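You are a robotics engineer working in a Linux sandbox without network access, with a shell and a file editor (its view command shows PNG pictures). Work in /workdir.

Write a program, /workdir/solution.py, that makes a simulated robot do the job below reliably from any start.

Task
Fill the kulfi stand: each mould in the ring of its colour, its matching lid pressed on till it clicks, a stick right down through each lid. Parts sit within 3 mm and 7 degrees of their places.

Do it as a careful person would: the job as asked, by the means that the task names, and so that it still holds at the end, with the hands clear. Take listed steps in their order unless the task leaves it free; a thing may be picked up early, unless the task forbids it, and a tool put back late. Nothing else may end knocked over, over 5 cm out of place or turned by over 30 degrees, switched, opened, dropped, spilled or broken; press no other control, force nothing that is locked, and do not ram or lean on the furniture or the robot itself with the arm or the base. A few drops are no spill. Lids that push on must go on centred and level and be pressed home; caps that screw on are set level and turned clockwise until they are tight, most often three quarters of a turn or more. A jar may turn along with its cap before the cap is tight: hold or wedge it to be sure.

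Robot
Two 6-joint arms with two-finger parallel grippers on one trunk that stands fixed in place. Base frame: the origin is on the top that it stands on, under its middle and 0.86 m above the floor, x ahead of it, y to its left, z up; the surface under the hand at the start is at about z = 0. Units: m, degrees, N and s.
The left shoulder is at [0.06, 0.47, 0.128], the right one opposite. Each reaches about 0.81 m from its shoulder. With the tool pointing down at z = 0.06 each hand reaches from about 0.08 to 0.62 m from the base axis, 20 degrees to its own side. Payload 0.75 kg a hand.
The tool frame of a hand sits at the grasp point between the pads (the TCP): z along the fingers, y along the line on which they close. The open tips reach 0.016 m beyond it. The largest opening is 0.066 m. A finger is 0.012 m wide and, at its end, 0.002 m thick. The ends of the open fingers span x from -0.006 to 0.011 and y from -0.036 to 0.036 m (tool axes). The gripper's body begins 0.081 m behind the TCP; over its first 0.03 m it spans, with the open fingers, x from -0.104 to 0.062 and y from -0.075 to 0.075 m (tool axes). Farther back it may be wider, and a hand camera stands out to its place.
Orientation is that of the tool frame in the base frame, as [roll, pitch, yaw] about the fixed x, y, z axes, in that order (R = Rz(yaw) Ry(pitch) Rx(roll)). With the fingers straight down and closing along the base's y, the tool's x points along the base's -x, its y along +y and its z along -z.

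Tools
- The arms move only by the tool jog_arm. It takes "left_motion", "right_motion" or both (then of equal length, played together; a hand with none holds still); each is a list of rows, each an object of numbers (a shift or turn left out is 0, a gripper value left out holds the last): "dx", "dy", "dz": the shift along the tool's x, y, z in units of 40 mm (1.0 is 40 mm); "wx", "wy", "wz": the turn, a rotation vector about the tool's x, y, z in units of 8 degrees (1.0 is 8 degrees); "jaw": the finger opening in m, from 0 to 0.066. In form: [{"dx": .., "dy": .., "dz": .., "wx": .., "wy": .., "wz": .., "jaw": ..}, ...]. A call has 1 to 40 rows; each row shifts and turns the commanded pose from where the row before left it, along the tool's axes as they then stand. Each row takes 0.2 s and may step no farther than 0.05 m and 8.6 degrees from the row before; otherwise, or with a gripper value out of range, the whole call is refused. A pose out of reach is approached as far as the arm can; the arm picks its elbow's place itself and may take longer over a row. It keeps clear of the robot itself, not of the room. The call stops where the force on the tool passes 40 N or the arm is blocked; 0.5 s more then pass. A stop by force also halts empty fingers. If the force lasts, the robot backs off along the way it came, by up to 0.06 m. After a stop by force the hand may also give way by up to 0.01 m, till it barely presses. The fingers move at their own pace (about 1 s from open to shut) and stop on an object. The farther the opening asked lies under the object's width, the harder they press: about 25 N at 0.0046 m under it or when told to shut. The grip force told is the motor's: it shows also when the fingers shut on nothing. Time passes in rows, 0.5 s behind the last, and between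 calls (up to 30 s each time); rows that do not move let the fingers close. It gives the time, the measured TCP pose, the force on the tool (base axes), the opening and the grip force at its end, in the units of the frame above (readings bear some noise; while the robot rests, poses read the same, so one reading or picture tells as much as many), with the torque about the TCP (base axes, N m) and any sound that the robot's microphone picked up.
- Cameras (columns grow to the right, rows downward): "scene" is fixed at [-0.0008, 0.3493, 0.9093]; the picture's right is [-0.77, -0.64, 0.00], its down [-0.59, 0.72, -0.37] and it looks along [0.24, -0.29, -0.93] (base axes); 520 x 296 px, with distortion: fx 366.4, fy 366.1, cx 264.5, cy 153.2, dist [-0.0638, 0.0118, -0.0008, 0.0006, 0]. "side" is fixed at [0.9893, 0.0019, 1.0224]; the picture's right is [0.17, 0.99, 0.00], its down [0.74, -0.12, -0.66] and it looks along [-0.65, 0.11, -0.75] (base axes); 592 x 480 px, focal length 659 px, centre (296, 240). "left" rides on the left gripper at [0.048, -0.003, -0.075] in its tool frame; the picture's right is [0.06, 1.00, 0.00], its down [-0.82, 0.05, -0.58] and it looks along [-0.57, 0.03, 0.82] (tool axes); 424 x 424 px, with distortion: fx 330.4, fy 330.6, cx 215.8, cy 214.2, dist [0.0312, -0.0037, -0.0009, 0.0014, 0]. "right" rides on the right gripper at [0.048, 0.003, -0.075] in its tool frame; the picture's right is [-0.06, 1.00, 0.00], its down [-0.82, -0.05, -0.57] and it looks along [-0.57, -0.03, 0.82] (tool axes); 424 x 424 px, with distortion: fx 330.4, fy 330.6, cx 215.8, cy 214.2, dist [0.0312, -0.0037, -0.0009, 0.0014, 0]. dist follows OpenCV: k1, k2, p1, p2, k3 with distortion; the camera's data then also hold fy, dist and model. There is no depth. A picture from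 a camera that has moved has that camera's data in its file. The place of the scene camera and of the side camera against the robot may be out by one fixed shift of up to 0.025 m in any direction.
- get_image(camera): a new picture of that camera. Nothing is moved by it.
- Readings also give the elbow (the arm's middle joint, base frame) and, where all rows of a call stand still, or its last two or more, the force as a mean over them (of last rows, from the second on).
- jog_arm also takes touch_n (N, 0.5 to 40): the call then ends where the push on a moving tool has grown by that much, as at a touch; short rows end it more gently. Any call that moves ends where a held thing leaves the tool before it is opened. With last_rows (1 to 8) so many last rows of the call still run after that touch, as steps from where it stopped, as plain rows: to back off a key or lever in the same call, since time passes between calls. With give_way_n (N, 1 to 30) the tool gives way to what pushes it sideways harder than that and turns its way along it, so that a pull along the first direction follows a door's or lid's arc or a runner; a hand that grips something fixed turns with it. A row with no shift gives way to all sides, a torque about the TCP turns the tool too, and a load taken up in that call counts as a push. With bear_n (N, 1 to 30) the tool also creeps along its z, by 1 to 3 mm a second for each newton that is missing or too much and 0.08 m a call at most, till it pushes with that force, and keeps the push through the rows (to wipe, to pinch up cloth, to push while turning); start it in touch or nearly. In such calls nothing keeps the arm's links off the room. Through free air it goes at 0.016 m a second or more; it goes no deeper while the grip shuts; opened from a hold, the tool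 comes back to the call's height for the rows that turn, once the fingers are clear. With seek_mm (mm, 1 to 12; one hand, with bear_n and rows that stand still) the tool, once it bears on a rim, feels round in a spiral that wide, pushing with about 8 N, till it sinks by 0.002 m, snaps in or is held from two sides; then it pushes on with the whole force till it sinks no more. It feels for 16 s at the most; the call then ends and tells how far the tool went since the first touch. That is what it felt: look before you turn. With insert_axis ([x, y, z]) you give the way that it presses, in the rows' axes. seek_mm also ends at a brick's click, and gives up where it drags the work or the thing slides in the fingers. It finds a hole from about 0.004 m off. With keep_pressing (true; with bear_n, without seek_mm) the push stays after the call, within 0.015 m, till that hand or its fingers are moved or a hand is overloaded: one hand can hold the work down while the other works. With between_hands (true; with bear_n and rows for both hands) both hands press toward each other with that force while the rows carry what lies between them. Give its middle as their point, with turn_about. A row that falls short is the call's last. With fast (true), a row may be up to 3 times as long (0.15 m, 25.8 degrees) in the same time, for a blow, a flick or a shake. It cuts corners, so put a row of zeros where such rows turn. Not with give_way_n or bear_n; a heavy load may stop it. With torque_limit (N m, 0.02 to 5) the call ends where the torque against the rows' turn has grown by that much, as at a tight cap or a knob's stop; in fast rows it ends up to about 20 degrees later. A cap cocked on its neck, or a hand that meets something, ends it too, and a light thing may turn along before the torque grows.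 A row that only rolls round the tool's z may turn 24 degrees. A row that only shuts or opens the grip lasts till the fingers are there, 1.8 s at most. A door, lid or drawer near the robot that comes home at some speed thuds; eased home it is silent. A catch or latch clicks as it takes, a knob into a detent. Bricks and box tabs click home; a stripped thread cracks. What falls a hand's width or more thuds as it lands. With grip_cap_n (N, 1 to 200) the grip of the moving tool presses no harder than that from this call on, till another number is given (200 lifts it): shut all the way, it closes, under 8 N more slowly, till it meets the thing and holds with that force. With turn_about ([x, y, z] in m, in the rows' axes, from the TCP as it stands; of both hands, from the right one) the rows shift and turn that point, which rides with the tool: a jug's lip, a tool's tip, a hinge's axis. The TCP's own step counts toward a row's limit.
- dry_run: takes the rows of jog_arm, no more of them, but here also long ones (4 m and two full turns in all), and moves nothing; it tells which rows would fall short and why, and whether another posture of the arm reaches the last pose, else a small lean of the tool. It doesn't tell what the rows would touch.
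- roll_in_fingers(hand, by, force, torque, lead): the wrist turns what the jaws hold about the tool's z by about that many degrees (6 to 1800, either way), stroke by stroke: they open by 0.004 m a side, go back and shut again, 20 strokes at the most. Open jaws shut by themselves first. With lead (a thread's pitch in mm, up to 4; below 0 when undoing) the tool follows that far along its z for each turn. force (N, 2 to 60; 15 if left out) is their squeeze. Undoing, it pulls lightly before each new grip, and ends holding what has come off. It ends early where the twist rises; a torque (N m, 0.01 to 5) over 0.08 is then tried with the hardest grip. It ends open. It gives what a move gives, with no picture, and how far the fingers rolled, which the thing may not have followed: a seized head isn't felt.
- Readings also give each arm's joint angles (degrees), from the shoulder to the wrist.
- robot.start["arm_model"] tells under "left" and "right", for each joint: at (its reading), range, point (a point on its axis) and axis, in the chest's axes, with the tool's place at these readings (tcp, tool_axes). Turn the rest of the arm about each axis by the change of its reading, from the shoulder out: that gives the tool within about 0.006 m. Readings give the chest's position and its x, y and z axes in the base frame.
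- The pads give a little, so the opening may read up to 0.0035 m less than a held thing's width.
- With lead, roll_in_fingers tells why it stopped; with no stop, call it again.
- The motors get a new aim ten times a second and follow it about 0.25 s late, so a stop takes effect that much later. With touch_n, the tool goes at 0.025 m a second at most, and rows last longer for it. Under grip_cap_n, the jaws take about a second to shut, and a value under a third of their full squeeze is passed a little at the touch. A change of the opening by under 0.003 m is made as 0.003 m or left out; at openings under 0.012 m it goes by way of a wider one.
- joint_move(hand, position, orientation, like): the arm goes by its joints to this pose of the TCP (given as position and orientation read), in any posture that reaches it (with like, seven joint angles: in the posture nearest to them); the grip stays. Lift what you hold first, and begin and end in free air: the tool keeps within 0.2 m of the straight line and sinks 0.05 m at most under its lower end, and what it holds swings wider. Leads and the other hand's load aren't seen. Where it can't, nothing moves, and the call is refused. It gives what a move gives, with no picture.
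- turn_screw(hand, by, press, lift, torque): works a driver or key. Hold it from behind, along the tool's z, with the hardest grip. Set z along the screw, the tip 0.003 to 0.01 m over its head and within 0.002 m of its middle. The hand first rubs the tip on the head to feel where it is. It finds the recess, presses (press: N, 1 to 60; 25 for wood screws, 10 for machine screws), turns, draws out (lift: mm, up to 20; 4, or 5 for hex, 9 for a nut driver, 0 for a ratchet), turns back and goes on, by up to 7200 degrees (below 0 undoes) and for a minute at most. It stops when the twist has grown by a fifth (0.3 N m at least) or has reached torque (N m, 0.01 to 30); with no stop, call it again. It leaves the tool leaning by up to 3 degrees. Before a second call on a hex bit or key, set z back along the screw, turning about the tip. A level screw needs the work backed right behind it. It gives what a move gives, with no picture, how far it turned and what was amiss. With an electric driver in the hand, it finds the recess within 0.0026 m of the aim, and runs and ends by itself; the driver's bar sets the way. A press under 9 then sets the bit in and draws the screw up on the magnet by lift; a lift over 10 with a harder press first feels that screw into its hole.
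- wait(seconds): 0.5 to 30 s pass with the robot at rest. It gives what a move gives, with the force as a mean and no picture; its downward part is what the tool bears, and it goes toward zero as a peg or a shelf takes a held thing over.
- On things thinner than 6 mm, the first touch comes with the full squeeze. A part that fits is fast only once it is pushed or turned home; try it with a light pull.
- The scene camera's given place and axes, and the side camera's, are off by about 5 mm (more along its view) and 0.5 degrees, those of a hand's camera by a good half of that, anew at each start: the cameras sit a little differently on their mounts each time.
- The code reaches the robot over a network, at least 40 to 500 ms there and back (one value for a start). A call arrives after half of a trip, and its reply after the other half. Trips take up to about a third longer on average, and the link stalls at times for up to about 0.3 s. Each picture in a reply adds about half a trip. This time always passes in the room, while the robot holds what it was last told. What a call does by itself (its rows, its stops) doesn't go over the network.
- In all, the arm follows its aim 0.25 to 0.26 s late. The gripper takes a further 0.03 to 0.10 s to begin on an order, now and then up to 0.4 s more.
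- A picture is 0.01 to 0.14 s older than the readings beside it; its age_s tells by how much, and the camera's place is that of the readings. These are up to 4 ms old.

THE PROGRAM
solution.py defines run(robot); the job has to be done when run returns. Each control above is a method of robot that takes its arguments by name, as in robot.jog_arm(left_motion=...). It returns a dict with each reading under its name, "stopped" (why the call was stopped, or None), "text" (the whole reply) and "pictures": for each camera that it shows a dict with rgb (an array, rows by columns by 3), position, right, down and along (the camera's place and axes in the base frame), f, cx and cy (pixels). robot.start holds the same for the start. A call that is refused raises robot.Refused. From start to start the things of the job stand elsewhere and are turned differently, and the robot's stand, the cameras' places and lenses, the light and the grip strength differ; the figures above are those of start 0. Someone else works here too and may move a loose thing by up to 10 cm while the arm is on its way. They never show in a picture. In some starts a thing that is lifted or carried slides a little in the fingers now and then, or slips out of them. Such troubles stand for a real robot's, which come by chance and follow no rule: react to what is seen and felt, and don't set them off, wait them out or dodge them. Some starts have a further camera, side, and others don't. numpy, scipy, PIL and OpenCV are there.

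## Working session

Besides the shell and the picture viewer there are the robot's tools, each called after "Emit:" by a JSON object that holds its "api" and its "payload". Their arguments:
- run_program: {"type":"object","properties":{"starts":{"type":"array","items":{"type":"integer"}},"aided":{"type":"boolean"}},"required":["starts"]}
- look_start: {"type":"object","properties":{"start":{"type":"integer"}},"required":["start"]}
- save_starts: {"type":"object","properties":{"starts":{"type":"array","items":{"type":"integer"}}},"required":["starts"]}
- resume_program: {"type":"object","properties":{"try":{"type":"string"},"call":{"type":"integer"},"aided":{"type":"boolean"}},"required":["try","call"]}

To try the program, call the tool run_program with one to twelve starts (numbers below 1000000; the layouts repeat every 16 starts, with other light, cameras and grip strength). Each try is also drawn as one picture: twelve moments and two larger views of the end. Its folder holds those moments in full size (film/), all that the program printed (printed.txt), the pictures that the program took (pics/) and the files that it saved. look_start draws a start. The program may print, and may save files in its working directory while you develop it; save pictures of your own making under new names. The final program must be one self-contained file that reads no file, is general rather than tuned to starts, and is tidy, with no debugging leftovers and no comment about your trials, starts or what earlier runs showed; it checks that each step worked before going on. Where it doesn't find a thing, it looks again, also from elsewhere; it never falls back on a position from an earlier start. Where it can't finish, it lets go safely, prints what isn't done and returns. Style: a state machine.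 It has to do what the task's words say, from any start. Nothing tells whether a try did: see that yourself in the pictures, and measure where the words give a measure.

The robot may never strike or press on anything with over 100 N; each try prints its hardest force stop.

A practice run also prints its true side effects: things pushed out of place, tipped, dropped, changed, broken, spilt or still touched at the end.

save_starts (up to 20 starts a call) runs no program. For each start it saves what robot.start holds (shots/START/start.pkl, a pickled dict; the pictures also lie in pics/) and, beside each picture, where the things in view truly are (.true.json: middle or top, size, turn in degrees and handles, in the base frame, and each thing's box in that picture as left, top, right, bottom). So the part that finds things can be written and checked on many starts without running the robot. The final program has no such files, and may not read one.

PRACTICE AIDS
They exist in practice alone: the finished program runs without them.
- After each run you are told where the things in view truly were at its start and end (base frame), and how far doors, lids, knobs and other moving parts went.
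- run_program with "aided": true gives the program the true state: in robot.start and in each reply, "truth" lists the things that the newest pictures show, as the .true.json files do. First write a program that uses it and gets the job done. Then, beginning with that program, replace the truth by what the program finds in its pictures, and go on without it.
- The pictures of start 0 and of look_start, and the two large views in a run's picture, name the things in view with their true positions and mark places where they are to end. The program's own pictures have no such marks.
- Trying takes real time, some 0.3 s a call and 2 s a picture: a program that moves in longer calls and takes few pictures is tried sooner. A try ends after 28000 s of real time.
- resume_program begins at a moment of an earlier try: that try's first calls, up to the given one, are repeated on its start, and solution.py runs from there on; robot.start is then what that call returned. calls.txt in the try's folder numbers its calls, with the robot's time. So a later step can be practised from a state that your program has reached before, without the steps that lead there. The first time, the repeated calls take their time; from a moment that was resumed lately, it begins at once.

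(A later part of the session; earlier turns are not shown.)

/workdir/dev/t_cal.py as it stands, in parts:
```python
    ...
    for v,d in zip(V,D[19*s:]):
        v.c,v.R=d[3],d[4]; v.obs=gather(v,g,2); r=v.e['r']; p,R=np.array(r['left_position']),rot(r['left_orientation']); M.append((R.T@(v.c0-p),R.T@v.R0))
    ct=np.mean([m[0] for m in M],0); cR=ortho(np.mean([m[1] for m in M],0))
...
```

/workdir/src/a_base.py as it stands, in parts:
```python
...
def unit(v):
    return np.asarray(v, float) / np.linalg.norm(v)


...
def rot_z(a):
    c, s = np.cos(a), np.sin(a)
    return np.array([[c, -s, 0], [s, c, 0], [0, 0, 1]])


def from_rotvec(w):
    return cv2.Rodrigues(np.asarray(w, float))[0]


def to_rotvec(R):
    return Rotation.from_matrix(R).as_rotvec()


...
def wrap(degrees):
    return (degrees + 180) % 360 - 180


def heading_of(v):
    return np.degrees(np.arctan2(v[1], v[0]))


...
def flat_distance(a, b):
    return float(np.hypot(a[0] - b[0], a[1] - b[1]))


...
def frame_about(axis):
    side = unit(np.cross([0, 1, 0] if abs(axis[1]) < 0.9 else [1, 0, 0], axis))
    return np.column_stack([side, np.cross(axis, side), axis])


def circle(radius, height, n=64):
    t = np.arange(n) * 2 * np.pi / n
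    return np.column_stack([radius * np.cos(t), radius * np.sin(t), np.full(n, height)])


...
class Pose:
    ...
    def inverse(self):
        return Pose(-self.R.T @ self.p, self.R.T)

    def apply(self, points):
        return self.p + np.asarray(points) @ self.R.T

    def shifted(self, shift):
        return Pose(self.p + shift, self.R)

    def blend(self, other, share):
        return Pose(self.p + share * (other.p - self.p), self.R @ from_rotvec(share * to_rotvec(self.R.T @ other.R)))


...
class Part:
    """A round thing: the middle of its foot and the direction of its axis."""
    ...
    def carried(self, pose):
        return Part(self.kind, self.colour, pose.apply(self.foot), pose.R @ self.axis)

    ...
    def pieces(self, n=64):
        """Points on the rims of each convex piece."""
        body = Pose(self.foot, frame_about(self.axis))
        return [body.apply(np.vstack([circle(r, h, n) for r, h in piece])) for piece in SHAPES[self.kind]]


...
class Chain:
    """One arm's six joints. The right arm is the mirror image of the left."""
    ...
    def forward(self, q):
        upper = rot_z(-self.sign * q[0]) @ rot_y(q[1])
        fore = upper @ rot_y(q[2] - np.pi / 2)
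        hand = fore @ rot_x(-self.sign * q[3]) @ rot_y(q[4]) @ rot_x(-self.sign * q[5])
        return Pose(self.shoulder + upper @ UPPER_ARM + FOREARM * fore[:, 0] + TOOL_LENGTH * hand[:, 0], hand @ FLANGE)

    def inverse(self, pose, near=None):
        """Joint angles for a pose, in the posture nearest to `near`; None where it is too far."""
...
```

View /workdir/dev/m1.png

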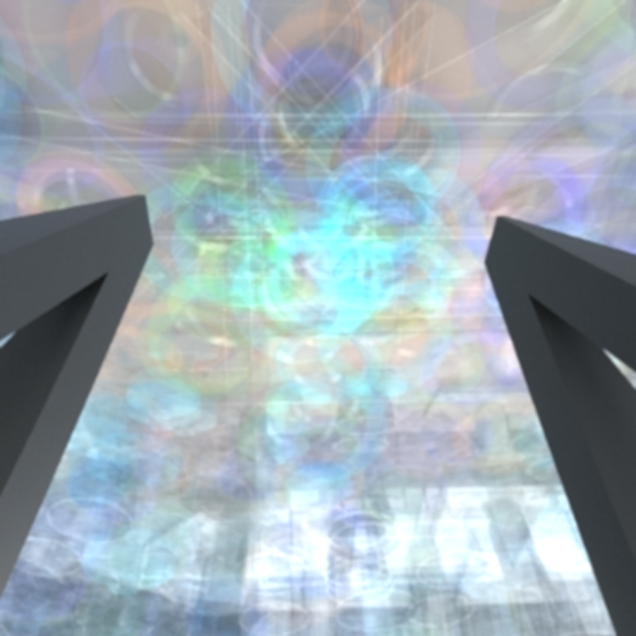

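```bash
cd /workdir; cat > src/b_vision.py <<'E'
# --------------------------------------------------------------------------------------- vision

def camera_pose(picture):
    u, _, v = np.linalg.svd(np.column_stack([picture["right"], picture["down"], picture["along"]]))
    return Pose(np.array(picture["position"], float), u @ v)


class View:
    """A picture with the place of its camera, and the pixels that the fingers hide."""

    def __init__(self, picture, camera):
        self.camera = camera
        self.rgb = np.asarray(picture["rgb"], np.float32)
        self.size = self.rgb.shape[:2]
        self.focal = np.array([picture["f"], picture.get("fy", picture["f"])])
        self.centre = np.array([picture["cx"], picture["cy"]])
        self.distortion = np.array(picture.get("dist", np.zeros(5)), float)
        self.hsv = cv2.cvtColor(cv2.GaussianBlur(self.rgb, (0, 0), 0.7) / 255, cv2.COLOR_RGB2HSV)
        self.hidden = np.zeros(self.size, bool)
        self.joints = None

    def chroma(self, colour):
        """A channel that is high on this colour and near zero on grey, however bright."""
        r, g, b = np.moveaxis(self.rgb, 2, 0)
        if colour == "red":
            return r - np.maximum(g, b)
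        if colour == "green":
            return g - np.maximum(r, b)
        if colour == "blue":
            return b - (np.maximum(r, g) + r) / 2
        return (np.minimum(r, g) if colour == "yellow" else r) - b

    def mask(self, colour):
        hue, tolerance, saturation = HUES[colour]
        return ((np.abs(wrap(self.hsv[..., 0] - hue)) < tolerance) & (self.hsv[..., 1] > saturation)
                & (self.hsv[..., 1] * self.hsv[..., 2] > (0.13 if colour == "wood" else 0.05)) & ~self.hidden)

    def project(self, points):
        local = (np.asarray(points) - self.camera.p) @ self.camera.R
        depth = np.maximum(local[..., 2], 1e-3)
        x, y = local[..., 0] / depth, local[..., 1] / depth
        k1, k2, p1, p2, k3 = self.distortion
        r2 = np.minimum(x * x + y * y, 2.0)
        k = 1 + r2 * (k1 + r2 * (k2 + r2 * k3))
        skew = np.where(r2 < 2.0, 1.0, 0.0)
        bent = [x * k + skew * (2 * p1 * x * y + p2 * (r2 + 2 * x * x)),
                y * k + skew * (p1 * (r2 + 2 * y * y) + 2 * p2 * x * y)]
        return np.clip(np.stack(bent, -1) * self.focal + self.centre, -1e4, 1e4)

    def on_level(self, pixel, z):
        """Where the ray through a pixel meets the height z; None where it looks away."""
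        matrix = np.array([[self.focal[0], 0, self.centre[0]], [0, self.focal[1], self.centre[1]], [0, 0, 1]])
        x, y = cv2.undistortPoints(np.array([[pixel]], float), matrix, self.distortion)[0, 0]
        ray = self.camera.R @ [x, y, 1]
        return self.camera.p + ray * (z - self.camera.p[2]) / ray[2] if ray[2] < -0.1 else None

    def sample(self, image, pixels, outside=0.0):
        return map_coordinates(np.asarray(image, np.float32), [pixels[..., 1], pixels[..., 0]], order=1, cval=outside)

    def shows(self, pixels):
        return self.sample(self.hidden, pixels, 1.0) < 0.01

    def silhouette(self, pieces, grow=0):
        image = np.zeros(self.size, np.uint8)
        for points in pieces:
            cv2.fillConvexPoly(image, cv2.convexHull(np.int32(self.project(points) * 8 + 0.5)), 1, shift=3)
        if grow:
            image = cv2.dilate(image, cv2.getStructuringElement(cv2.MORPH_ELLIPSE, (2 * grow + 1,) * 2))
        return image > 0

    def outline(self, part):
        """Points along a part's outline in this picture, and their outward normals."""
        hulls, runs = [], []
        for points in part.pieces():
            pixels = self.project(points)
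            order = cv2.convexHull(np.float32(pixels), returnPoints=False)[:, 0]
            order = np.append(order, order[0])
            steps = np.diff(pixels[order], axis=0)
            run = np.append(0, np.cumsum(np.linalg.norm(steps, axis=1) + 1e-9))
            marks = np.arange(0, run[-1], max(2.0, run[-1] / 200))
            i = np.searchsorted(run, marks, "right") - 1
            share = ((marks - run[i]) / (run[i + 1] - run[i]))[:, None]
            normals = steps[i][:, ::-1] * [1, -1] / (run[i + 1] - run[i])[:, None]
            runs.append((points[order[i]] * (1 - share) + points[order[i + 1]] * share, normals))
            hulls.append(np.float32(pixels[order]))
        for k, (points, normals) in enumerate(runs):
            for hull in hulls[:k] + hulls[k + 1:]:
                free = [cv2.pointPolygonTest(hull, pixel, True) < -2 for pixel in self.project(points).tolist()]
                points, normals = points[free], normals[free]
            runs[k] = (points, normals)
        return np.vstack([run[0] for run in runs]), np.vstack([run[1] for run in runs])

    def edges(self, channel, pixels, normals, reach):
        """Where the channel drops most steeply along each normal, to a fraction of a pixel."""
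        along = np.arange(-reach - 3, reach + 3.1, 0.5)
        line = pixels[:, None] + normals[:, None] * along[:, None]
        across = (normals[:, ::-1] * [1, -1])[:, None]
        profile = sum(self.sample(channel, line + k * across, np.nan) for k in (-1, 0, 1)) / 3
        drop, along = np.nan_to_num(profile[:, :-4] - profile[:, 4:], nan=-1e3), along[2:-2]
        best = np.argmax(np.where(np.abs(along) <= reach, drop, -1e4), axis=1)
        window = best[:, None] + np.arange(-3, 4)
        near = np.take_along_axis(drop, window, 1)
        weight = np.clip(near - near[:, 3:4] / 2, 1e-9, None)
        found = pixels + normals * ((weight * along[window]).sum(1) / weight.sum(1))[:, None]
        clear = (near[:, 3] > 10) & (near[:, 3] >= near[:, 2:5].max(1)) & (near.min(1) > -500)
        return found, clear & self.shows(found)


@dataclass
class Fit:
    """A part as measured: the share of its outline that was in view, and of that the share found."""
    part: Part
    seen: float
    quality: float


def fit_part(views, guess, shift, tilt, reaches=(8, 5, 3, 2), clutter=()):
    """Move a guessed part till its outline lies on the colour edges of the views.

    `shift` (x, y, z) and `tilt` (degrees) tell how far the guess may be out. `clutter` lists parts
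    that hide this one or merge with it; their pixels are left out.
    """
    frame, pivot = frame_about(guess.axis), guess.middle
    spread = np.append(np.broadcast_to(shift, 3), np.radians([tilt, tilt]))
    channels = [view.chroma(guess.colour) for view in views]
    covers = [view.silhouette([piece for other in clutter for piece in other.pieces(24)], 3) for view in views]

    def motion(x):
        R = from_rotvec(frame[:, :2] @ (x[3:] * spread[3:]))
        return Pose(pivot + x[:3] * spread[:3] - R @ pivot, R)

    def misses(x, matches):
        moved = motion(x)
        return np.concatenate([((view.project(moved.apply(points)) - found) * normals).sum(1)
                               for view, points, found, normals in matches])

    x = np.zeros(5)
    for reach in reaches:
        matches, total, visible = [], 0, 0
        for view, channel, cover in zip(views, channels, covers):
            points, normals = view.outline(guess.carried(motion(x)))
            pixels = view.project(points)
            shown = view.shows(pixels) & (view.sample(cover, pixels) < 0.01)
            found, clear = view.edges(channel, pixels, normals, reach)
            keep = shown & clear
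            matches.append((view, motion(x).inverse().apply(points[keep]), found[keep], normals[keep]))
            total, visible = total + len(points), visible + shown.sum()
        if len(misses(x, matches)) < 10:
            return Fit(guess, visible / max(total, 1), 0.0)
        for _ in range(4):
            error = misses(x, matches)
            slope = np.column_stack([(misses(x + 1e-3 * e, matches) - error) / 1e-3 for e in np.eye(5)])
            weight = 0.3 / (1 + (error / (0.3 * reach)) ** 2)
            x = x - np.linalg.solve(slope.T @ (slope * weight[:, None]) + np.eye(5), slope.T @ (weight * error) + x)
    return Fit(guess.carried(motion(x)), visible / total, float((np.abs(misses(x, matches)) < 1.2).sum() / visible))


def level_grid(centre, half, step):
    span = np.arange(-half, half + step / 2, step)
    x, y = np.meshgrid(span, span, indexing="ij")
    return centre + np.stack([x, y, np.zeros_like(x)], -1)


def find_ring(view, colour, centre, half):
    """The middle of the best empty ring of this colour around a place, or None."""
    step = 0.002
    grid = level_grid(np.array([centre[0], centre[1], RING_TOP]), half + 0.04, step)
    top_down = view.sample(view.mask(colour), view.project(grid))
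    radius = np.linalg.norm(level_grid(np.zeros(3), 0.038, step), axis=-1)
    band = (radius > RING_INNER + 0.001) & (radius < RING_OUTER - 0.001)
    hole, around = radius < RING_INNER - 0.005, (radius > RING_OUTER + 0.003) & (radius < 0.038)
    kernel = band / band.sum() - hole / hole.sum() - around / around.sum()
    score = cv2.filter2D(top_down, -1, np.float32(kernel), borderType=cv2.BORDER_CONSTANT)
    best = np.unravel_index(np.argmax(score), score.shape)
    return grid[best] if score[best] > 0.45 else None


@dataclass
class Stand:
    """The stand's middle at ring height, the heading of its row, and each colour's place in the row."""
    centre: np.ndarray
    heading: float
    slots: dict

    @property
    def pose(self):
        return Pose(self.centre, rot_z(np.radians(self.heading)))

    def local(self, colour):
        return np.array([self.slots[colour] * RING_PITCH, 0.0, 0.0])

    def ring(self, colour):
        return Part("ring", colour, self.pose.apply(self.local(colour)), UP)


def find_stand(view):
    """The stand, if the view shows its four rings in a row."""
    rings = [find_ring(view, colour, (0.35, 0.0), 0.65) for colour in COLOURS]
    if any(ring is None for ring in rings):
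        return None
    centre = np.mean(rings, axis=0)
    row = unit(max((a - b for a in rings for b in rings), key=np.linalg.norm))
    places = np.argsort(np.argsort((rings - centre) @ row)) - 1.5
    stand = Stand(centre, heading_of(row), dict(zip(COLOURS, places)))
    even = all(flat_distance(stand.ring(colour).foot, ring) < 0.015 for colour, ring in zip(COLOURS, rings))
    return stand if even else None


def ring_marks(view, stand, colour, reach):
    """Edge points of an empty ring: where they lie on the stand, where in the picture, and their normals."""
    marks = []
    for radius, outward in ((RING_OUTER, 1), (RING_INNER, -1)):
        radial = circle(1.0, 0.0, 40)
        points = stand.local(colour) + radius * radial
        if outward < 0:
            far_wall = ((stand.pose.inverse().apply(view.camera.p) - points) * radial).sum(1) < 0
            points[far_wall, 2] -= RING_DEPTH
        pixels = view.project(stand.pose.apply(points))
        tangents = view.project(stand.pose.apply(points + 1e-4 * np.cross(UP, radial))) - pixels
        normals = -outward * tangents[:, ::-1] * [1, -1] / (np.linalg.norm(tangents, axis=1)[:, None] + 1e-12)
        found, clear = view.edges(view.chroma(colour), pixels, normals, reach)
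        marks.append(np.hstack([points, found, normals])[clear])
    return np.vstack(marks)


E
cat > src/c_hand.py <<'E'
# ----------------------------------------------------------------------------------------- hand

OPEN = 0.066
PAD_X, TIP_Z = 0.003, 0.0155      # the pads' middle line and the fingertips, in the tool frame


def finger_pieces(gap):
    """Each finger as the corners of a convex body, in the tool frame."""
    corners = [(x, y, TIP_Z) for x in (-0.003, 0.0095) for y in (0.0, 0.003)]
    corners += [(x, y, -0.055) for x in (-0.016, 0.030) for y in (0.0, 0.016)]
    return [(np.array(corners) + [0, gap / 2, 0]) * [1, side, 1] for side in (1, -1)]


class Hand:
    """One arm with its gripper and camera. Poses are true ones, corrected by the calibration."""

    def __init__(self, robot, side):
        self.robot, self.side, self.chain = robot, side, Chain(side)
        self.errors = np.zeros(13)    # joint zeros (6), camera shift (3) and turn (3), height
        self.take(robot.start)
        self.aimed = self.joints
        self.mount = self.chain.forward(self.joints).inverse() @ camera_pose(robot.start["pictures"][side])
        self.lag = {1: np.radians([0.25, 0.3, 0.3, 0.1, 0.1, 0.1]), -1: -np.radians([0.25, 0.7, 0.5, 0.1, 0.1, 0.1])}

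    def take(self, reply):
        read = Pose(np.array(reply[f"{self.side}_position"], float),
                    Rotation.from_euler("xyz", reply[f"{self.side}_orientation"], degrees=True).as_matrix())
        told = np.radians(np.delete(reply[f"{self.side}_joint angles"], 2))
        exact = self.chain.inverse(read, told)
        self.joints = exact if exact is not None and np.abs(exact - told).max() < 0.02 else told
        self.gap = reply[f"{self.side}_finger_gap"]
        self.force = np.array(reply[f"{self.side}_ft_force"], float)
        self.reply = reply

    def pose_at(self, joints):
        return self.chain.forward(joints + self.errors[:6]).shifted(self.errors[12] * UP)

    def camera_at(self, joints):
        return self.pose_at(joints) @ Pose(self.errors[6:9], from_rotvec(self.errors[9:12])) @ self.mount

    def joints_for(self, pose, near=None):
        joints = self.chain.inverse(pose.shifted(-self.errors[12] * UP), near)
        return None if joints is None else joints - self.errors[:6]

    @property
    def pose(self):
        return self.pose_at(self.joints)

    def look(self):
        picture = self.robot.get_image(camera=self.side)["pictures"][self.side]
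        joints = self.chain.inverse(camera_pose(picture) @ self.mount.inverse(), self.joints)
        if joints is not None and np.abs(joints - self.joints).max() < 0.03:
            self.joints = joints
        view = View(picture, self.camera_at(self.joints))
        view.joints = self.joints
        view.hidden = view.silhouette([self.pose.apply(piece) for piece in finger_pieces(self.gap)], 7)
        return view

    def rows(self, path, jaw=None):
        """The rows of a call that lead the commanded pose through these joint angles."""
        rows, last = [], self.chain.forward(self.aimed)
        for joints in path:
            start, end = last, self.chain.forward(joints)
            whole = start.inverse() @ end
            count = int(max(np.linalg.norm(whole.p) / 0.048, np.linalg.norm(to_rotvec(whole.R)) / 0.145)) + 1
            for k in range(1, count + 1):
                step = last.inverse() @ start.blend(end, k / count)
                values = np.append(step.p / 0.04, np.degrees(to_rotvec(step.R)) / 8)
                rows.append(dict(zip(("dx", "dy", "dz", "wx", "wy", "wz"), values.tolist())))
                last = last @ step
        if jaw is not None:
            rows[0]["jaw"] = float(np.clip(jaw, 0, OPEN))
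        return rows

    def follow(self, path, jaw=None, **options):
        """Move through these joint angles. Gives the reason if the move was stopped."""
        rows = self.rows(path, jaw)
        for first in range(0, len(rows), 40):
            self.take(self.robot.jog_arm(**{f"{self.side}_motion": rows[first:first + 40]}, **options))
            if self.reply["stopped"]:
                self.aimed = self.joints
                return self.reply["stopped"]
        self.aimed = path[-1]
        return None

    def line_path(self, target, step, start=None):
        """Joint angles along a straight line, eased at its ends; None where it leaves the reach."""
        joints = self.joints if start is None else start
        origin = self.pose_at(joints)
        turn = np.degrees(np.linalg.norm(to_rotvec(origin.R.T @ target.R)))
        count = int(1.4 * max(np.linalg.norm(target.p - origin.p) / step, turn / 6)) + 1
        path = []
        for share in ease(count):
            joints = self.joints_for(origin.blend(target, share), joints)
            if joints is None:
                return None
            path.append(joints)
        return path

    def leading(self, path):
        """The path with each joint aimed ahead of it by as much as its friction holds it back."""
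        led, before, lead = [], self.joints, self.aimed - self.joints
        for joints in path:
            moves = joints - before
            lead = np.where(moves > 3e-4, self.lag[1], np.where(moves < -3e-4, self.lag[-1], lead))
            before = np.where(np.abs(moves) > 3e-4, joints, before)
            led.append(joints + lead)
        return led

    def glide(self, path, jaw=None, **options):
        """Follow a path through free air, and learn from it how far each joint lags."""
        before = self.joints
        stopped = self.follow(self.leading(path), jaw, **options)
        if not stopped:
            last = path[-1] - (path[-2] if len(path) > 1 else before)
            lag = self.aimed - self.joints
            for way in (1, -1):
                learn = (way * last > 3e-4) & (np.abs(lag) < 0.04)
                self.lag[way] = np.where(learn, 0.3 * self.lag[way] + 0.7 * lag, self.lag[way])
        return stopped

    def line(self, target, step=0.03, jaw=None, **options):
        path = self.line_path(target, step)
        return "out of reach" if path is None else self.glide(path, jaw, **options)

    def settle(self, target, tolerance=0.001, point=np.zeros(3), tries=6):
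        """Work off what friction leaves, till a point of the tool is within the tolerance of its place."""
        for attempt in range(tries + 1):
            miss = self.pose.apply(point) - target.apply(point)
            goal = self.joints_for(target, self.joints)
            if np.linalg.norm(miss * [1, 1, 0.5]) < tolerance or attempt == tries or goal is None:
                break
            self.glide([goal])
        return float(np.linalg.norm(miss * [1, 1, 0.5]))

    def jaws(self, gap, force=None):
        options = {} if force is None else {"grip_cap_n": force}
        self.follow([self.aimed], gap, **options)


def ease(count):
    return (1 - np.cos(np.pi * np.arange(1, count + 1) / count)) / 2


def joint_path(start, end, step=7.0):
    count = int(np.pi / 2 * np.degrees(np.abs(end - start) * [1.4, 1.4, 1.2, 1, 1, 1]).max() / step) + 1
    return [start + share * (end - start) for share in ease(count)]


class Calibration:
    """Finds the arm's joint zeros, its camera's seat and the stand's place from views of the rings."""

    SPREAD = np.array([0.012, 0.012, 0.012, 0.035, 0.035, 0.035] + [0.003] * 3 + [0.006] * 3
                      + [0.003, 0.05, 0.05, 0.2])

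    def __init__(self, hand, stand):
        self.hand, self.stand, self.views = hand, stand, []
        self.first = np.append(stand.centre[:2], np.radians(stand.heading))
        self.x = np.zeros(16)

    def adopt(self, x):
        self.hand.errors = x[:13] * self.SPREAD[:13]
        x0, y0, heading = self.first + x[13:] * self.SPREAD[13:]
        self.stand.centre, self.stand.heading = np.array([x0, y0, RING_TOP]), np.degrees(heading)
        for view, _ in self.views:
            view.camera = self.hand.camera_at(view.joints)

    def misses(self, x):
        self.adopt(x)
        return np.concatenate([((view.project(self.stand.pose.apply(m[:, :3])) - m[:, 3:5]) * m[:, 5:]).sum(1)
                               for view, m in self.views])

    def solve(self, scale):
        self.x = least_squares(lambda x: np.append(self.misses(x) * 0.5, x), self.x, loss="soft_l1", f_scale=scale).x
        self.adopt(self.x)

    def add(self, view):
        """Take one more view into account. Gives whether it showed enough of the rings."""
        found = {colour: find_ring(view, colour, self.stand.ring(colour).foot, 0.03) for colour in COLOURS}
        centres = [np.concatenate([self.stand.local(colour), view.project(place), normal])
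                   for colour, place in found.items() if place is not None for normal in np.eye(2)]
        if len(centres) < 4:
            return False
        self.views.append((view, np.array(centres * 10)))
        self.solve(3.0)
        for reach in (6, 3):
            self.views[-1] = (view, np.vstack([ring_marks(view, self.stand, colour, reach) for colour in COLOURS]))
            self.solve(0.5)
        return True

    @property
    def error(self):
        """The usual distance, in pixels, between the rings' edges and where they should lie."""
        return float(np.median(np.abs(self.misses(self.x))))


E
cat > dev/exp.py <<'E'
import sys, pickle, time
for f in ('a_base','b_vision','c_hand'): exec(compile(open(f'/workdir/src/{f}.py').read(),f,'exec'),globals())
np.set_printoptions(linewidth=220,suppress=True,precision=2)
class Rec:
    def __init__(s,robot): s.r=robot; s.start=robot.start; s.Refused=robot.Refused; s.log=[('start',{},robot.start)]; s.f=open('log.txt','w')
    def __getattr__(s,n):
        def call(**k):
            r=getattr(s.r,n)(**k); s.log.append((n,k,r))
            ex={a:b for a,b in r.items() if not a.startswith(('left_','right_','chest','clock','text','truth','pictures','left joints','right joints','taken')) and b is not None}
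            if ex: s.say('   #',len(s.log)-1,n,ex)
            return r
        return call
    def say(s,*a): print(*a,file=s.f); s.f.flush()
    def save(s): pickle.dump(s.log,open('log.pkl','wb'))
def setup(robot):
    rb=Rec(robot); H=Hand(rb,'left'); O=Hand(rb,'right')
    if O.pose.p[1]>-0.3:
        O.line(O.pose.shifted([0,0,0.06])); O.line(Pose(np.array([0.33,-0.35,0.28]),aim(0)))
    st=[t for t in robot.start['truth'] if t['name']=='kulfi stick'][0]['centre'][1]+0.2243
    S=Stand(np.array([0.325,st+0.01,RING_TOP]),90,dict(zip(COLOURS,[-1.5,-.5,.5,1.5]))); C=Calibration(H,S)
    for hd,ln,d in((0,0,0.27),(-90,-15,0.22),(-160,0,0.24),(-50,18,0.22),(80,-15,0.22),(30,10,0.2)):
        R=aim(hd,ln); cam=Pose(np.zeros(3),R)@H.mount; look=R@unit([-0.4,0,0.92]); p=S.centre-d*look-cam.p
        H.glide(joint_path(H.joints,H.joints_for(Pose(p,R)))); t=time.time(); ok=C.add(H.look())
        rb.say('cal',ok,p*1000,'err %.2f'%C.error,np.degrees(H.errors[:6]),H.errors[6:9]*1000,'z %.1f'%(H.errors[12]*1e3),S.centre*1000,'%.2f'%S.heading,'%.1fs'%(time.time()-t))
    return rb,H,S,C
def truth(rb,name):
    for n,k,r in rb.log[::-1]:
        for t in r.get('truth',[]):
            if t['name']==name: return t
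E
cat > solution.py <<'E'
import sys; sys.path.insert(0,'/workdir/dev')
from exp import *
def run(robot):
    rb,H,S,C=setup(robot)
    rng=np.random.default_rng(0)
    for k in range(8):
        T=Pose(np.array([0.32,S.centre[1]+rng.uniform(-0.1,0.1),0.2]),aim(rng.uniform(-40,0),rng.choice([0,20])))
        H.glide(joint_path(H.joints,H.joints_for(T))); out=[(H.pose.p-T.p)*1000]
        T=T.shifted([0,0,-0.04]); H.line(T,0.015); out.append((H.pose.p-T.p)*1000)
        for i in range(5):
            H.settle(T,0.0003,tries=1); out.append((H.pose.p-T.p)*1000)
        for i in range(3):
            T=T.shifted([0,0,-0.004]); H.line(T,0.015); out.append((H.pose.p-T.p)*1000)
        rb.say(' '.join(str(np.round(o,1)) for o in out))
    rb.say(np.degrees(H.lag[1]),np.degrees(H.lag[-1]))
    rb.save()
E
```

```text
(no output)
```

Emit:
{"api": "run_program", "payload": {"starts": [12], "aided": true}}

```text
start 12: the program ran to its end; ended at 147 s after 93 calls; force stops 0; side effects: none; picture: runs/004_start12/film.png
truly, at the start (base frame, m): red kulfi mould middle [0.208, 0.129, 0.046], turned -111.0 degrees; kulfi stick middle [0.236, -0.024, 0.062], turned -90.0 degrees; yellow kulfi mould middle [0.192, 0.347, 0.046], turned 50.0 degrees; kulfi stick middle [0.296, -0.024, 0.062], turned -90.0 degrees; green kulfi mould middle [0.179, 0.015, 0.046], turned -108.0 degrees; kulfi stick middle [0.356, -0.024, 0.062], turned -90.0 degrees; blue kulfi mould middle [0.22, 0.245, 0.046], turned -90.0 degrees; kulfi stick middle [0.416, -0.025, 0.062], turned -90.0 degrees; red mould lid middle [0.355, 0.415, 0.02], turned -90.0 degrees; yellow mould lid middle [0.456, 0.095, 0.02], turned 115.0 degrees; green mould lid middle [0.265, 0.415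, 0.02], turned -90.0 degrees; blue mould lid middle [0.41, 0.309, 0.02], turned 93.0 degrees; rolling pin middle [0.35, 0.535, 0.019], turned -90.0 degrees; coconut scraper crank middle [0.46, -0.177, 0.11], turned to 0.0 degrees (shut 0.0, open 360.0); grey parts board middle [0.325, 0.2, 0.024], turned -90.0 degrees; kulfi stand middle [0.32, 0.2, 0.032], turned -90.0 degrees
truly, at the end (base frame, m): red kulfi mould middle [0.208, 0.129, 0.046], turned -111.0 degrees; kulfi stick middle [0.236, -0.024, 0.062], turned -90.0 degrees; yellow kulfi mould middle [0.192, 0.347, 0.046], turned 50.0 degrees; kulfi stick middle [0.296, -0.024, 0.062], turned -90.0 degrees; green kulfi mould middle [0.179, 0.015, 0.046], turned -108.0 degrees; kulfi stick middle [0.356, -0.024, 0.062], turned -90.0 degrees; blue kulfi mould middle [0.22, 0.245, 0.046], turned -90.0 degrees; kulfi stick middle [0.416, -0.025, 0.062], turned -90.0 degrees; red mould lid middle [0.355, 0.415, 0.02], turned -90.0 degrees; yellow mould lid middle [0.456, 0.095, 0.02], turned 115.0 degrees; green mould lid middle [0.265, 0.415, 0.02], turned -90.0 degrees; blue mould lid middle [0.41, 0.309, 0.02], turned 93.0 degrees; kulfi stand middle [0.32, 0.2, 0.032], turned -90.0 degrees; grey parts board middle [0.325, 0.2, 0.024], turned -90.0 degrees; coconut scraper crank middle [0.46, -0.177, 0.11], turned to 0.0 degrees (shut 0.0, open 360.0); spice box lid middle [0.3, -0.53, 0.072], turned -90.0 degrees
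truly, parts that move: coconut scraper crank turns from 0 (shut) to 360 (open) degrees: 0 at the start, 0 to 0 on the way, 0 at the end; coffee mill crank turns from 0 (shut) to 360 (open) degrees: 0 at the start, 0 to 0 on the way, 0 at the end
```

```bash
cd /workdir; d=$(ls -d runs/* | tail -1); cat $d/log.txt; tail -5 $d/printed.txt
```

```text
cal True [264.9  213.15 226.66] err 0.14 [-0.01 -0.05 -0.04  1.95  0.58 -0.01] [-0.03  0.04 -0.36] z 0.4 [313.84 198.53  55.  ] 91.06 1.2s
cal True [316.69 204.76 186.91] err 0.14 [-0.02 -0.03 -0.02  1.69  0.57 -0.53] [ 0.26 -1.43 -0.34] z 0.5 [314.36 197.35  55.  ] 90.51 1.3s
cal True [360.56 211.14 199.15] err 0.16 [-0.02 -0.26  0.07  1.26  0.45 -1.21] [ 0.08 -0.66 -0.79] z -1.0 [316.7  198.54  55.  ] 89.80 1.9s
cal True [269.34 259.41 162.24] err 0.17 [-0.02 -0.13  0.04  1.41  0.38 -1.03] [-0.09 -0.5  -1.1 ] z -0.5 [316.33 197.5   55.  ] 90.02 2.1s
cal True [312.44 191.86 186.91] err 0.17 [-0.02 -0.    0.01  1.37  0.31 -1.2 ] [ 0.1  -0.35 -1.14] z 0.0 [316.84 197.35  55.  ] 89.82 1.7s
cal True [271.81 174.63 155.24] err 0.17 [-0.02  0.06  0.03  1.4   0.31 -1.35] [ 0.22 -0.27 -1.02] z 0.5 [316.56 197.36  55.  ] 89.69 1.6s
[ 1.1 -0.9 -1.8] [ 0.4 -1.7  2.2] [-0.4 -0.7 -0.9] [-0.2  1.1  0.5] [1.1 0.3 0.7] [ 0.1 -0.3 -0.2] [ 0.  -0.2  0.2] [-1.9  1.4 -1.6] [-1.5  1.3  0.7] [ 0.6 -0.6  1.4]
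[ 0.1 -0.1 -2.7] [-0.2 -1.6 -1.7] [-0.2  0.4 -2.3] [ 1.4  1.1 -1.1] [ 1.  -0.  -0.9] [ 0.4  0.1 -1.9] [-1.6  0.7 -0.6] [1.9 2.  0.2] [1.7 1.3 1.3] [ 1.2 -0.2  0.4]
[-2.3 -1.8  5. ] [ 0.8  1.2 -0.9] [-0.7 -2.1 -1.1] [ 0.5 -0.5  1.7] [0.4 2.1 0.1] [-1.7 -0.4 -2. ] [ 0.7 -0.1  1.6] [-0.8 -0.4  1.4] [-0.3 -1.2 -0.2] [-0.7 -0.7  0. ]
[-0.2  1.3 -1.9] [-1.2  0.5  0.1] [-0.5  1.1 -1.6] [ 0.2  0.9 -0.4] [ 1.  -0.1  0. ] [ 0.  -0.7  0.1] [-0.   0.7 -0.2] [-1.   1.4  0.2] [-0.3 -0.2  0.3] [ 0.9 -0.6  0.1]
[ 1.4 -1.6  0.3] [ 1.  -1.5  1.3] [-0.3 -1.2 -0.9] [-1.1 -0.5 -0.7] [-0.1 -1.3  0.6] [ 2.4 -0.4  0.6] [-0.8 -0.3 -0.3] [ 0.2 -0.4  0.2] [0.5 0.2 0.8] [-0.5 -0.4  1.4]
[ 1.6  0.2 -5. ] [ 1.3  2.  -2.4] [-0.3  0.5 -2.2] [ 0.6  2.1 -0.8] [-1.6  0.5 -2.2] [1.7 0.5 0.9] [ 0.9 -1.9  2. ] [-0.3 -0.7 -0.2] [-0.3  0.5 -1. ] [-0.   0.2  0.2]
[ 0.  -1.8  2. ] [ 3.  -0.5  2.3] [ 1.7 -0.8  0.4] [-0.8  1.4 -2.6] [-0.5  0.1 -0.8] [-0.4 -0.  -0.4] [ 0.8 -0.2  0.7] [ 0.3 -0.   2. ] [-0.4  0.5  0.8] [-0.2  0.1  0.1]
[-1.8 -0.8  0.1] [-0.2 -0.9 -2.2] [-0.3  1.1 -1.1] [-0.2  0.3  0.8] [ 0.8 -1.  -1.7] [ 0.3  0.  -1.5] [-0.2  1.4 -1. ] [1.1 1.6 1.6] [0.2 1.3 0.5] [-0.   0.  -0.3]
[ 0.08 -0.11  0.51  0.81 -0.02 -0.38] [-0.37 -1.53 -0.08  0.63 -0.39 -0.55]
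```

```bash
cd /workdir; cat > solution.py <<'E'
import sys; sys.path.insert(0,'/workdir/dev')
from exp import *
def run(robot):
    rb=Rec(robot); H=Hand(rb,'left')
    T=Pose(np.array([0.32,0.25,0.17]),aim(-40,0))
    H.follow(joint_path(H.joints,H.joints_for(T))); q0=H.aimed.copy()
    def rep(tag): rb.say(tag,'aim',np.degrees(H.aimed-q0),'q',np.degrees(H.joints-q0),'lag',np.degrees(H.aimed-H.joints),(H.pose.p-H.pose_at(H.aimed).p)*1000)
    rep('at')
    for i in range(2): H.take(rb.wait(seconds=1.0)); rep('wait')
    for j in (0,1,2):
        e=np.eye(6)[j]
        for s in [1]*8+[-1]*8:
            H.follow([H.aimed+np.radians(0.15*s)*e]); rep(f'j{j}')
    rng=np.random.default_rng(0)
    for amp,n in((1.2,8),(1.2,14),(0.8,8)):
      for k in range(5):
        H.follow([q0+np.radians(rng.uniform(-2,2,6))]*2)
        H.follow([q0]+[q0+np.radians(amp)*(1-i/n)*(-1)**i*np.array([0.5,1,-0.8,0.5,0.5,0.5]) for i in range(n+1)]); rep(f'dither{amp},{n}')
    rb.save()
E
```

```text
(no output)
```

Emit:
{"api": "run_program", "payload": {"starts": [10]}}

```text
start 10: the program ran to its end; ended at 105 s after 81 calls; force stops 0; side effects: none; picture: runs/005_start10/film.png
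truly, at the start (base frame, m): red kulfi mould middle [0.184, 0.225, 0.046], turned 84.0 degrees; kulfi stick middle [0.236, 0.076, 0.062], turned -90.0 degrees; yellow kulfi mould middle [0.193, 0.44, 0.046], turned -180.0 degrees; kulfi stick middle [0.296, 0.076, 0.062], turned -90.0 degrees; green kulfi mould middle [0.223, 0.13, 0.046], turned -90.0 degrees; kulfi stick middle [0.356, 0.076, 0.062], turned -90.0 degrees; blue kulfi mould middle [0.187, 0.323, 0.046], turned -67.0 degrees; kulfi stick middle [0.416, 0.075, 0.062], turned -90.0 degrees; red mould lid middle [0.355, 0.515, 0.02], turned -90.0 degrees; yellow mould lid middle [0.441, 0.147, 0.02], turned 65.0 degrees; green mould lid middle [0.265, 0.515, 0.02], turned -90.0 degrees; blue mould lid middle [0.437, 0.469, 0.02], turned 36.0 degrees; spice box lid middle [0.3, -0.43, 0.072], turned -90.0 degrees; kulfi stand middle [0.32, 0.3, 0.032], turned -90.0 degrees; round spice box middle [0.3, -0.43, 0.028], turned -90.0 degrees; grey parts board middle [0.325, 0.3, 0.024], turned -90.0 degrees
truly, at the end (base frame, m): red kulfi mould middle [0.184, 0.225, 0.046], turned 84.0 degrees; kulfi stick middle [0.236, 0.076, 0.062], turned -90.0 degrees; yellow kulfi mould middle [0.193, 0.44, 0.046], turned -180.0 degrees; kulfi stick middle [0.296, 0.076, 0.062], turned -90.0 degrees; green kulfi mould middle [0.223, 0.13, 0.046], turned -90.0 degrees; kulfi stick middle [0.356, 0.076, 0.062], turned -90.0 degrees; blue kulfi mould middle [0.187, 0.323, 0.046], turned -67.0 degrees; kulfi stick middle [0.416, 0.075, 0.062], turned -90.0 degrees; red mould lid middle [0.355, 0.515, 0.02], turned -90.0 degrees; yellow mould lid middle [0.441, 0.147, 0.02], turned 65.0 degrees; green mould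 lid middle [0.265, 0.515, 0.02], turned -90.0 degrees; blue mould lid middle [0.437, 0.469, 0.02], turned 36.0 degrees; kulfi stand middle [0.32, 0.3, 0.032], turned -90.0 degrees; grey parts board middle [0.325, 0.3, 0.024], turned -90.0 degrees; spice box lid middle [0.3, -0.43, 0.072], turned -90.0 degrees; coffee mill crank middle [0.58, 0.14, 0.114], turned to 0.0 degrees (shut 0.0, open 360.0)
truly, parts that move: coffee mill crank turns from 0 (shut) to 360 (open) degrees: 0 at the start, 0 to 0 on the way, 0 at the end
```

```bash
cd /workdir; d=$(ls -d runs/* | tail -1); cat $d/log.txt | sed 's/  */ /g'; tail -5 $d/printed.txt
```

```text
at aim [0. 0. 0. 0. 0. 0.] q [-0.3 -0.15 -0.78 -0. 0.63 0.2 ] lag [ 0.3 0.15 0.78 0. -0.63 -0.2 ] [2.1 0.6 4.9]
wait aim [0. 0. 0. 0. 0. 0.] q [-0.08 -0.13 -0.72 -0.1 0.66 0.24] lag [ 0.08 0.13 0.72 0.1 -0.66 -0.24] [1.2 0.1 4.5]
wait aim [0. 0. 0. 0. 0. 0.] q [-0.09 -0.15 -0.64 -0.1 0.59 0.13] lag [ 0.09 0.15 0.64 0.1 -0.59 -0.13] [1.1 0.2 4.2]
j0 aim [0.15 0. 0. 0. 0. 0. ] q [ 0.01 -0.04 -0.62 -0.1 0.56 0.23] lag [ 0.14 0.04 0.62 0.1 -0.56 -0.23] [1.38 0.38 3.4 ]
j0 aim [0.3 0. 0. 0. 0. 0. ] q [ 0.16 0. -0.58 -0.1 0.38 0.18] lag [ 0.14 -0. 0.58 0.1 -0.38 -0.18] [1.76 0.06 3. ]
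j0 aim [0.45 0. 0. 0. 0. 0. ] q [ 0.36 -0. -0.56 -0.1 0.37 0.18] lag [ 0.09 0. 0.56 0.1 -0.37 -0.18] [ 1.54 -0.16 2.9 ]
j0 aim [0.6 0. 0. 0. 0. 0. ] q [ 0.47 0.01 -0.54 -0.1 0.33 0.19] lag [ 0.13 -0.01 0.54 0.1 -0.33 -0.19] [1.72 0.01 2.7 ]
j0 aim [0.75 0. 0. 0. 0. 0. ] q [ 0.72 -0.03 -0.38 -0.11 0. 0.25] lag [ 0.03 0.03 0.38 0.11 -0. -0.25] [ 1.6 -0.72 2.1 ]
j0 aim [0.9 0. 0. 0. 0. 0. ] q [ 0.8 0.04 -0.42 -0.1 0.08 0.22] lag [ 0.1 -0.04 0.42 0.1 -0.08 -0.22] [ 1.89 -0.34 1.9 ]
j0 aim [1.05 0. 0. 0. 0. 0. ] q [ 0.91 0.02 -0.44 -0.1 0.11 0.23] lag [ 0.14 -0.02 0.44 0.1 -0.11 -0.23] [ 1.98 -0.17 2.1 ]
j0 aim [1.2 0. 0. 0. 0. 0. ] q [ 1.02 0.03 -0.31 -0.1 -0.02 0.14] lag [ 0.18 -0.03 0.31 0.1 0.02 -0.14] [2.06 0.1 1.4 ]
j0 aim [1.05 0. 0. 0. 0. 0. ] q [ 1.02 0.01 -0.26 -0.1 -0.05 0.14] lag [ 0.03 -0.01 0.26 0.1 0.05 -0.14] [ 1.38 -0.47 1.3 ]
j0 aim [0.9 0. 0. 0. 0. 0. ] q [ 1.03 0.06 -0.3 -0.1 0.04 0.15] lag [-0.13 -0.06 0.3 0.1 -0.04 -0.15] [ 0.69 -1.14 1.2 ]
j0 aim [0.75 0. 0. 0. 0. 0. ] q [ 1.02 0.05 -0.27 -0.1 0.02 0.14] lag [-0.27 -0.05 0.27 0.1 -0.02 -0.14] [ 0.1 -1.72 1.1 ]
j0 aim [0.6 0. 0. 0. 0. 0. ] q [ 0.97 0.03 -0.23 -0.1 0. 0.09] lag [-0.37 -0.03 0.23 0.1 -0. -0.09] [-0.38 -2.09 1. ]
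j0 aim [0.45 0. 0. 0. 0. 0. ] q [ 0.74 -0.02 -0.15 -0.1 -0.13 0.06] lag [-0.29 0.02 0.15 0.1 0.13 -0.06] [-0.06 -1.76 0.9 ]
j0 aim [0.3 0. 0. 0. 0. 0. ] q [ 0.6 0.03 -0.19 -0.1 -0.04 0.02] lag [-0.3 -0.03 0.19 0.1 0.04 -0.02] [-0.14 -1.74 0.8 ]
j0 aim [0.15 0. 0. 0. 0. 0. ] q [ 0.47 0.03 -0.13 -0.1 -0.2 0.09] lag [-0.32 -0.03 0.13 0.1 0.2 -0.09] [-0.02 -2.02 0.5 ]
j0 aim [0. 0. 0. 0. 0. 0.] q [ 0.35 -0.01 -0.06 -0.1 -0.22 0.07] lag [-0.35 0.01 0.06 0.1 0.22 -0.07] [-0.3 -2. 0.4]
j1 aim [0. 0.15 0. 0. 0. 0. ] q [ 0.31 -0.02 -0.04 -0.1 -0.24 0.13] lag [-0.31 0.17 0.04 0.1 0.24 -0.13] [-0.28 -1.73 1.19]
j1 aim [0. 0.3 0. 0. 0. 0. ] q [ 0.22 0.3 -0.07 -0.1 0.17 -0.06] lag [-0.22 0. 0.07 0.1 -0.17 0.06] [-0.86 -0.56 0.38]
j1 aim [0. 0.45 0. 0. 0. 0. ] q [ 0.17 0.39 -0.12 -0.1 0.23 -0.11] lag [-0.17 0.06 0.12 0.1 -0.23 0.11] [-0.64 -0.29 0.98]
j1 aim [0. 0.6 0. 0. 0. 0. ] q [ 0.16 0.41 -0.11 -0.1 0.19 -0.12] lag [-0.16 0.19 0.11 0.1 -0.19 0.12] [-0.62 -0.23 1.67]
j1 aim [0. 0.75 0. 0. 0. 0. ] q [ 0.18 0.41 -0.03 -0.1 -0.08 -0.1 ] lag [-0.18 0.34 0.03 0.1 0.08 0.1 ] [-0.3 -0.66 2.16]
j1 aim [0. 0.9 0. 0. 0. 0. ] q [ 0.12 0.83 -0.12 -0.1 0.19 -0.16] lag [-0.12 0.07 0.12 0.1 -0.19 0.16] [-0.37 -0.2 1.05]
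j1 aim [0. 1.05 0. 0. 0. 0. ] q [ 0.12 0.83 -0.11 -0.1 0.18 -0.16] lag [-0.12 0.22 0.11 0.1 -0.18 0.16] [-0.44 -0.14 1.85]
j1 aim [0. 1.2 0. 0. 0. 0. ] q [ 0.13 0.9 -0.12 -0.1 0.13 -0.05] lag [-0.13 0.3 0.12 0.1 -0.13 0.05] [-0.31 -0.28 2.44]
j1 aim [0. 1.05 0. 0. 0. 0. ] q [ 0.13 0.9 -0.11 -0.1 0.11 -0.05] lag [-0.13 0.15 0.11 0.1 -0.11 0.05] [-0.24 -0.34 1.45]
j1 aim [0. 0.9 0. 0. 0. 0. ] q [ 0.11 0.89 -0.1 -0.1 0.11 -0.07] lag [-0.11 0.01 0.1 0.1 -0.11 0.07] [-0.17 -0.3 0.55]
j1 aim [0. 0.75 0. 0. 0. 0. ] q [ 0.12 0.89 -0.09 -0.1 0.21 -0.06] lag [-0.12 -0.14 0.09 0.1 -0.21 0.06] [-0.4 -0.16 -0.34]
j1 aim [0. 0.6 0. 0. 0. 0. ] q [ 0.12 0.9 -0.12 -0.1 0.33 -0.06] lag [-0.12 -0.3 0.12 0.1 -0.33 0.06] [-0.52 -0.03 -1.13]
j1 aim [0. 0.45 0. 0. 0. 0. ] q [ 0.11 0.92 -0.15 -0.1 0.23 -0.07] lag [-0.11 -0.47 0.15 0.1 -0.23 0.07] [-0.04 -0.39 -2.02]
j1 aim [0. 0.3 0. 0. 0. 0. ] q [ 0.11 0.9 -0.12 -0.1 0.23 -0.07] lag [-0.11 -0.6 0.12 0.1 -0.23 0.07] [-0.06 -0.36 -2.92]
j1 aim [0. 0.15 0. 0. 0. 0. ] q [ 0.11 0.89 -0.14 -0.1 0.25 -0.07] lag [-0.11 -0.74 0.14 0.1 -0.25 0.07] [ 0.02 -0.43 -3.71]
j1 aim [0. 0. 0. 0. 0. 0.] q [ 0.11 0.89 -0.15 -0.1 0.26 -0.07] lag [-0.11 -0.89 0.15 0.1 -0.26 0.07] [ 0.1 -0.5 -4.5]
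j2 aim [0. 0. 0.15 0. 0. 0. ] q [ 0.11 0.89 -0.17 -0.1 0.28 -0.07] lag [-0.11 -0.89 0.32 0.1 -0.28 0.07] [ 0.62 -0.94 -3.63]
j2 aim [0. 0. 0.3 0. 0. 0. ] q [ 0.1 0.86 -0.08 -0.1 0.22 -0.08] lag [-0.1 -0.86 0.38 0.1 -0.22 0.08] [ 1.04 -1.18 -3.16]
j2 aim [0. 0. 0.45 0. 0. 0. ] q [ 0.1 0.84 0.04 -0.1 0.12 -0.08] lag [-0.1 -0.84 0.41 0.1 -0.12 0.08] [ 1.37 -1.53 -2.9 ]
j2 aim [0. 0. 0.6 0. 0. 0. ] q [ 0.12 0.81 0.31 -0.1 -0.22 -0.06] lag [-0.12 -0.81 0.29 0.1 0.22 0.06] [ 1.79 -1.97 -3.34]
j2 aim [0. 0. 0.75 0. 0. 0. ] q [ 0.11 0.75 0.48 -0.1 0.07 -0.07] lag [-0.11 -0.75 0.27 0.1 -0.07 0.07] [ 0.92 -1.22 -3.08]
j2 aim [0. 0. 0.9 0. 0. 0. ] q [ 0.11 0.75 0.48 -0.1 0.07 -0.07] lag [-0.11 -0.75 0.42 0.1 -0.07 0.07] [ 1.45 -1.66 -2.32]
j2 aim [0. 0. 1.05 0. 0. 0. ] q [ 0.13 0.77 0.58 -0.1 0.15 -0.05] lag [-0.13 -0.77 0.47 0.1 -0.15 0.05] [ 1.38 -1.71 -2.16]
j2 aim [0. 0. 1.2 0. 0. 0. ] q [ 0.1 0.73 0.9 -0.1 -0.03 -0.08] lag [-0.1 -0.73 0.3 0.1 0.03 0.08] [ 1.31 -1.46 -2.8 ]
j2 aim [0. 0. 1.05 0. 0. 0. ] q [ 0.09 0.72 0.92 -0.1 -0.04 -0.09] lag [-0.09 -0.72 0.13 0.1 0.04 0.09] [ 0.78 -0.91 -3.56]
j2 aim [0. 0. 0.9 0. 0. 0. ] q [ 0.1 0.7 0.92 -0.1 -0.02 -0.08] lag [-0.1 -0.7 -0.02 0.1 0.02 0.08] [ 0.15 -0.46 -4.22]
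j2 aim [0. 0. 0.75 0. 0. 0. ] q [ 0.09 0.75 0.84 -0.1 0.11 -0.09] lag [-0.09 -0.75 -0.09 0.1 -0.11 0.09] [-0.38 0.08 -4.88]
j2 aim [0. 0. 0.6 0. 0. 0. ] q [ 0.1 0.72 0.68 -0.1 0.3 -0.08] lag [-0.1 -0.72 -0.08 0.1 -0.3 0.08] [-0.91 0.43 -4.64]
j2 aim [0. 0. 0.45 0. 0. 0. ] q [-0.01 0.7 0.6 -0. 0.29 -0.31] lag [ 0.01 -0.7 -0.15 0. -0.29 0.31] [-0.93 0.87 -4.9 ]
j2 aim [0. 0. 0.3 0. 0. 0. ] q [-0.03 0.65 0.63 0.01 0.13 0.07] lag [ 0.03 -0.65 -0.33 -0.01 -0.13 -0.07] [-1.06 1.12 -5.46]
j2 aim [0. 0. 0.15 0. 0. 0. ] q [-0.03 0.66 0.57 0.01 0.17 0.17] lag [ 0.03 -0.66 -0.42 -0.01 -0.17 -0.17] [-1.48 1.46 -6.03]
j2 aim [0. 0. 0. 0. 0. 0.] q [-0.01 0.71 0.19 0.01 0.2 0.19] lag [ 0.01 -0.71 -0.19 -0.01 -0.2 -0.19] [-0.8 0.7 -5.2]
dither1.2,8 aim [0. 0. 0. 0. 0. 0.] q [ 0.15 0.6 -0.46 -0.2 0.26 0.09] lag [-0.15 -0.6 0.46 0.2 -0.26 -0.09] [ 1.1 -1.2 -1.2]
dither1.2,8 aim [0. 0. 0. 0. 0. 0.] q [ 0.17 0.72 -0.31 -0.1 0.39 0.09] lag [-0.17 -0.72 0.31 0.1 -0.39 -0.09] [-0. -0.9 -2.7]
dither1.2,8 aim [0. 0. 0. 0. 0. 0.] q [ 0.07 0.48 -0.07 -0.1 0.09 0.19] lag [-0.07 -0.48 0.07 0.1 -0.09 -0.19] [ 0.2 -0.3 -2.5]
dither1.2,8 aim [0. 0. 0. 0. 0. 0.] q [ 0.03 0.63 -0.4 0. 0.27 0.23] lag [-0.03 -0.63 0.4 -0. -0.27 -0.23] [ 0.9 -1. -1.7]
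dither1.2,8 aim [0. 0. 0. 0. 0. 0.] q [ 0.17 0.63 -0.14 0. 0.21 -0.13] lag [-0.17 -0.63 0.14 -0. -0.21 0.13] [-0.4 -1. -3. ]
dither1.2,14 aim [0. 0. 0. 0. 0. 0.] q [ 0.14 0.75 -0.35 -0.1 0.3 -0.04] lag [-0.14 -0.75 0.35 0.1 -0.3 0.04] [ 0.5 -1.1 -2.7]
dither1.2,14 aim [0. 0. 0. 0. 0. 0.] q [ 0.28 0.58 -0.13 -0.2 0.35 0.41] lag [-0.28 -0.58 0.13 0.2 -0.35 -0.41] [-0.8 -0.6 -2.8]
dither1.2,14 aim [0. 0. 0. 0. 0. 0.] q [ 0.1 0.65 -0.21 -0.1 -0.04 0.12] lag [-0.1 -0.65 0.21 0.1 0.04 -0.12] [ 1. -1.2 -2.8]
dither1.2,14 aim [0. 0. 0. 0. 0. 0.] q [ 0.2 0.73 -0.01 -0.09 -0.12 0.52] lag [-0.2 -0.73 0.01 0.09 0.12 -0.52] [ 0.2 -1.3 -4.3]
dither1.2,14 aim [0. 0. 0. 0. 0. 0.] q [0.31 0.34 0.02 0. 0.04 0.11] lag [-0.31 -0.34 -0.02 -0. -0.04 -0.11] [-1.2 -1.4 -2.1]
dither0.8,8 aim [0. 0. 0. 0. 0. 0.] q [ 0.3 0.07 -0.18 -0.2 0.21 0.44] lag [-0.3 -0.07 0.18 0.2 -0.21 -0.44] [-0.6 -0.9 0.5]
dither0.8,8 aim [0. 0. 0. 0. 0. 0.] q [ 0.17 0.86 -0.18 -0.09 0.02 0.49] lag [-0.17 -0.86 0.18 0.09 -0.02 -0.49] [ 0.6 -1.4 -4.2]
dither0.8,8 aim [0. 0. 0. 0. 0. 0.] q [ 0.09 0.74 -0.18 -0.1 0.04 0.01] lag [-0.09 -0.74 0.18 0.1 -0.04 -0.01] [ 0.8 -0.9 -3.5]
dither0.8,8 aim [0. 0. 0. 0. 0. 0.] q [ 0.38 0.66 -0.08 -0.09 0.22 0.4 ] lag [-0.38 -0.66 0.08 0.09 -0.22 -0.4 ] [-1.2 -1.5 -3.5]
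dither0.8,8 aim [0. 0. 0. 0. 0. 0.] q [ 0.17 0.74 0.13 -0.1 -0.08 0.18] lag [-0.17 -0.74 -0.13 0.1 0.08 -0.18] [-0.3 -0.6 -5.1]
```

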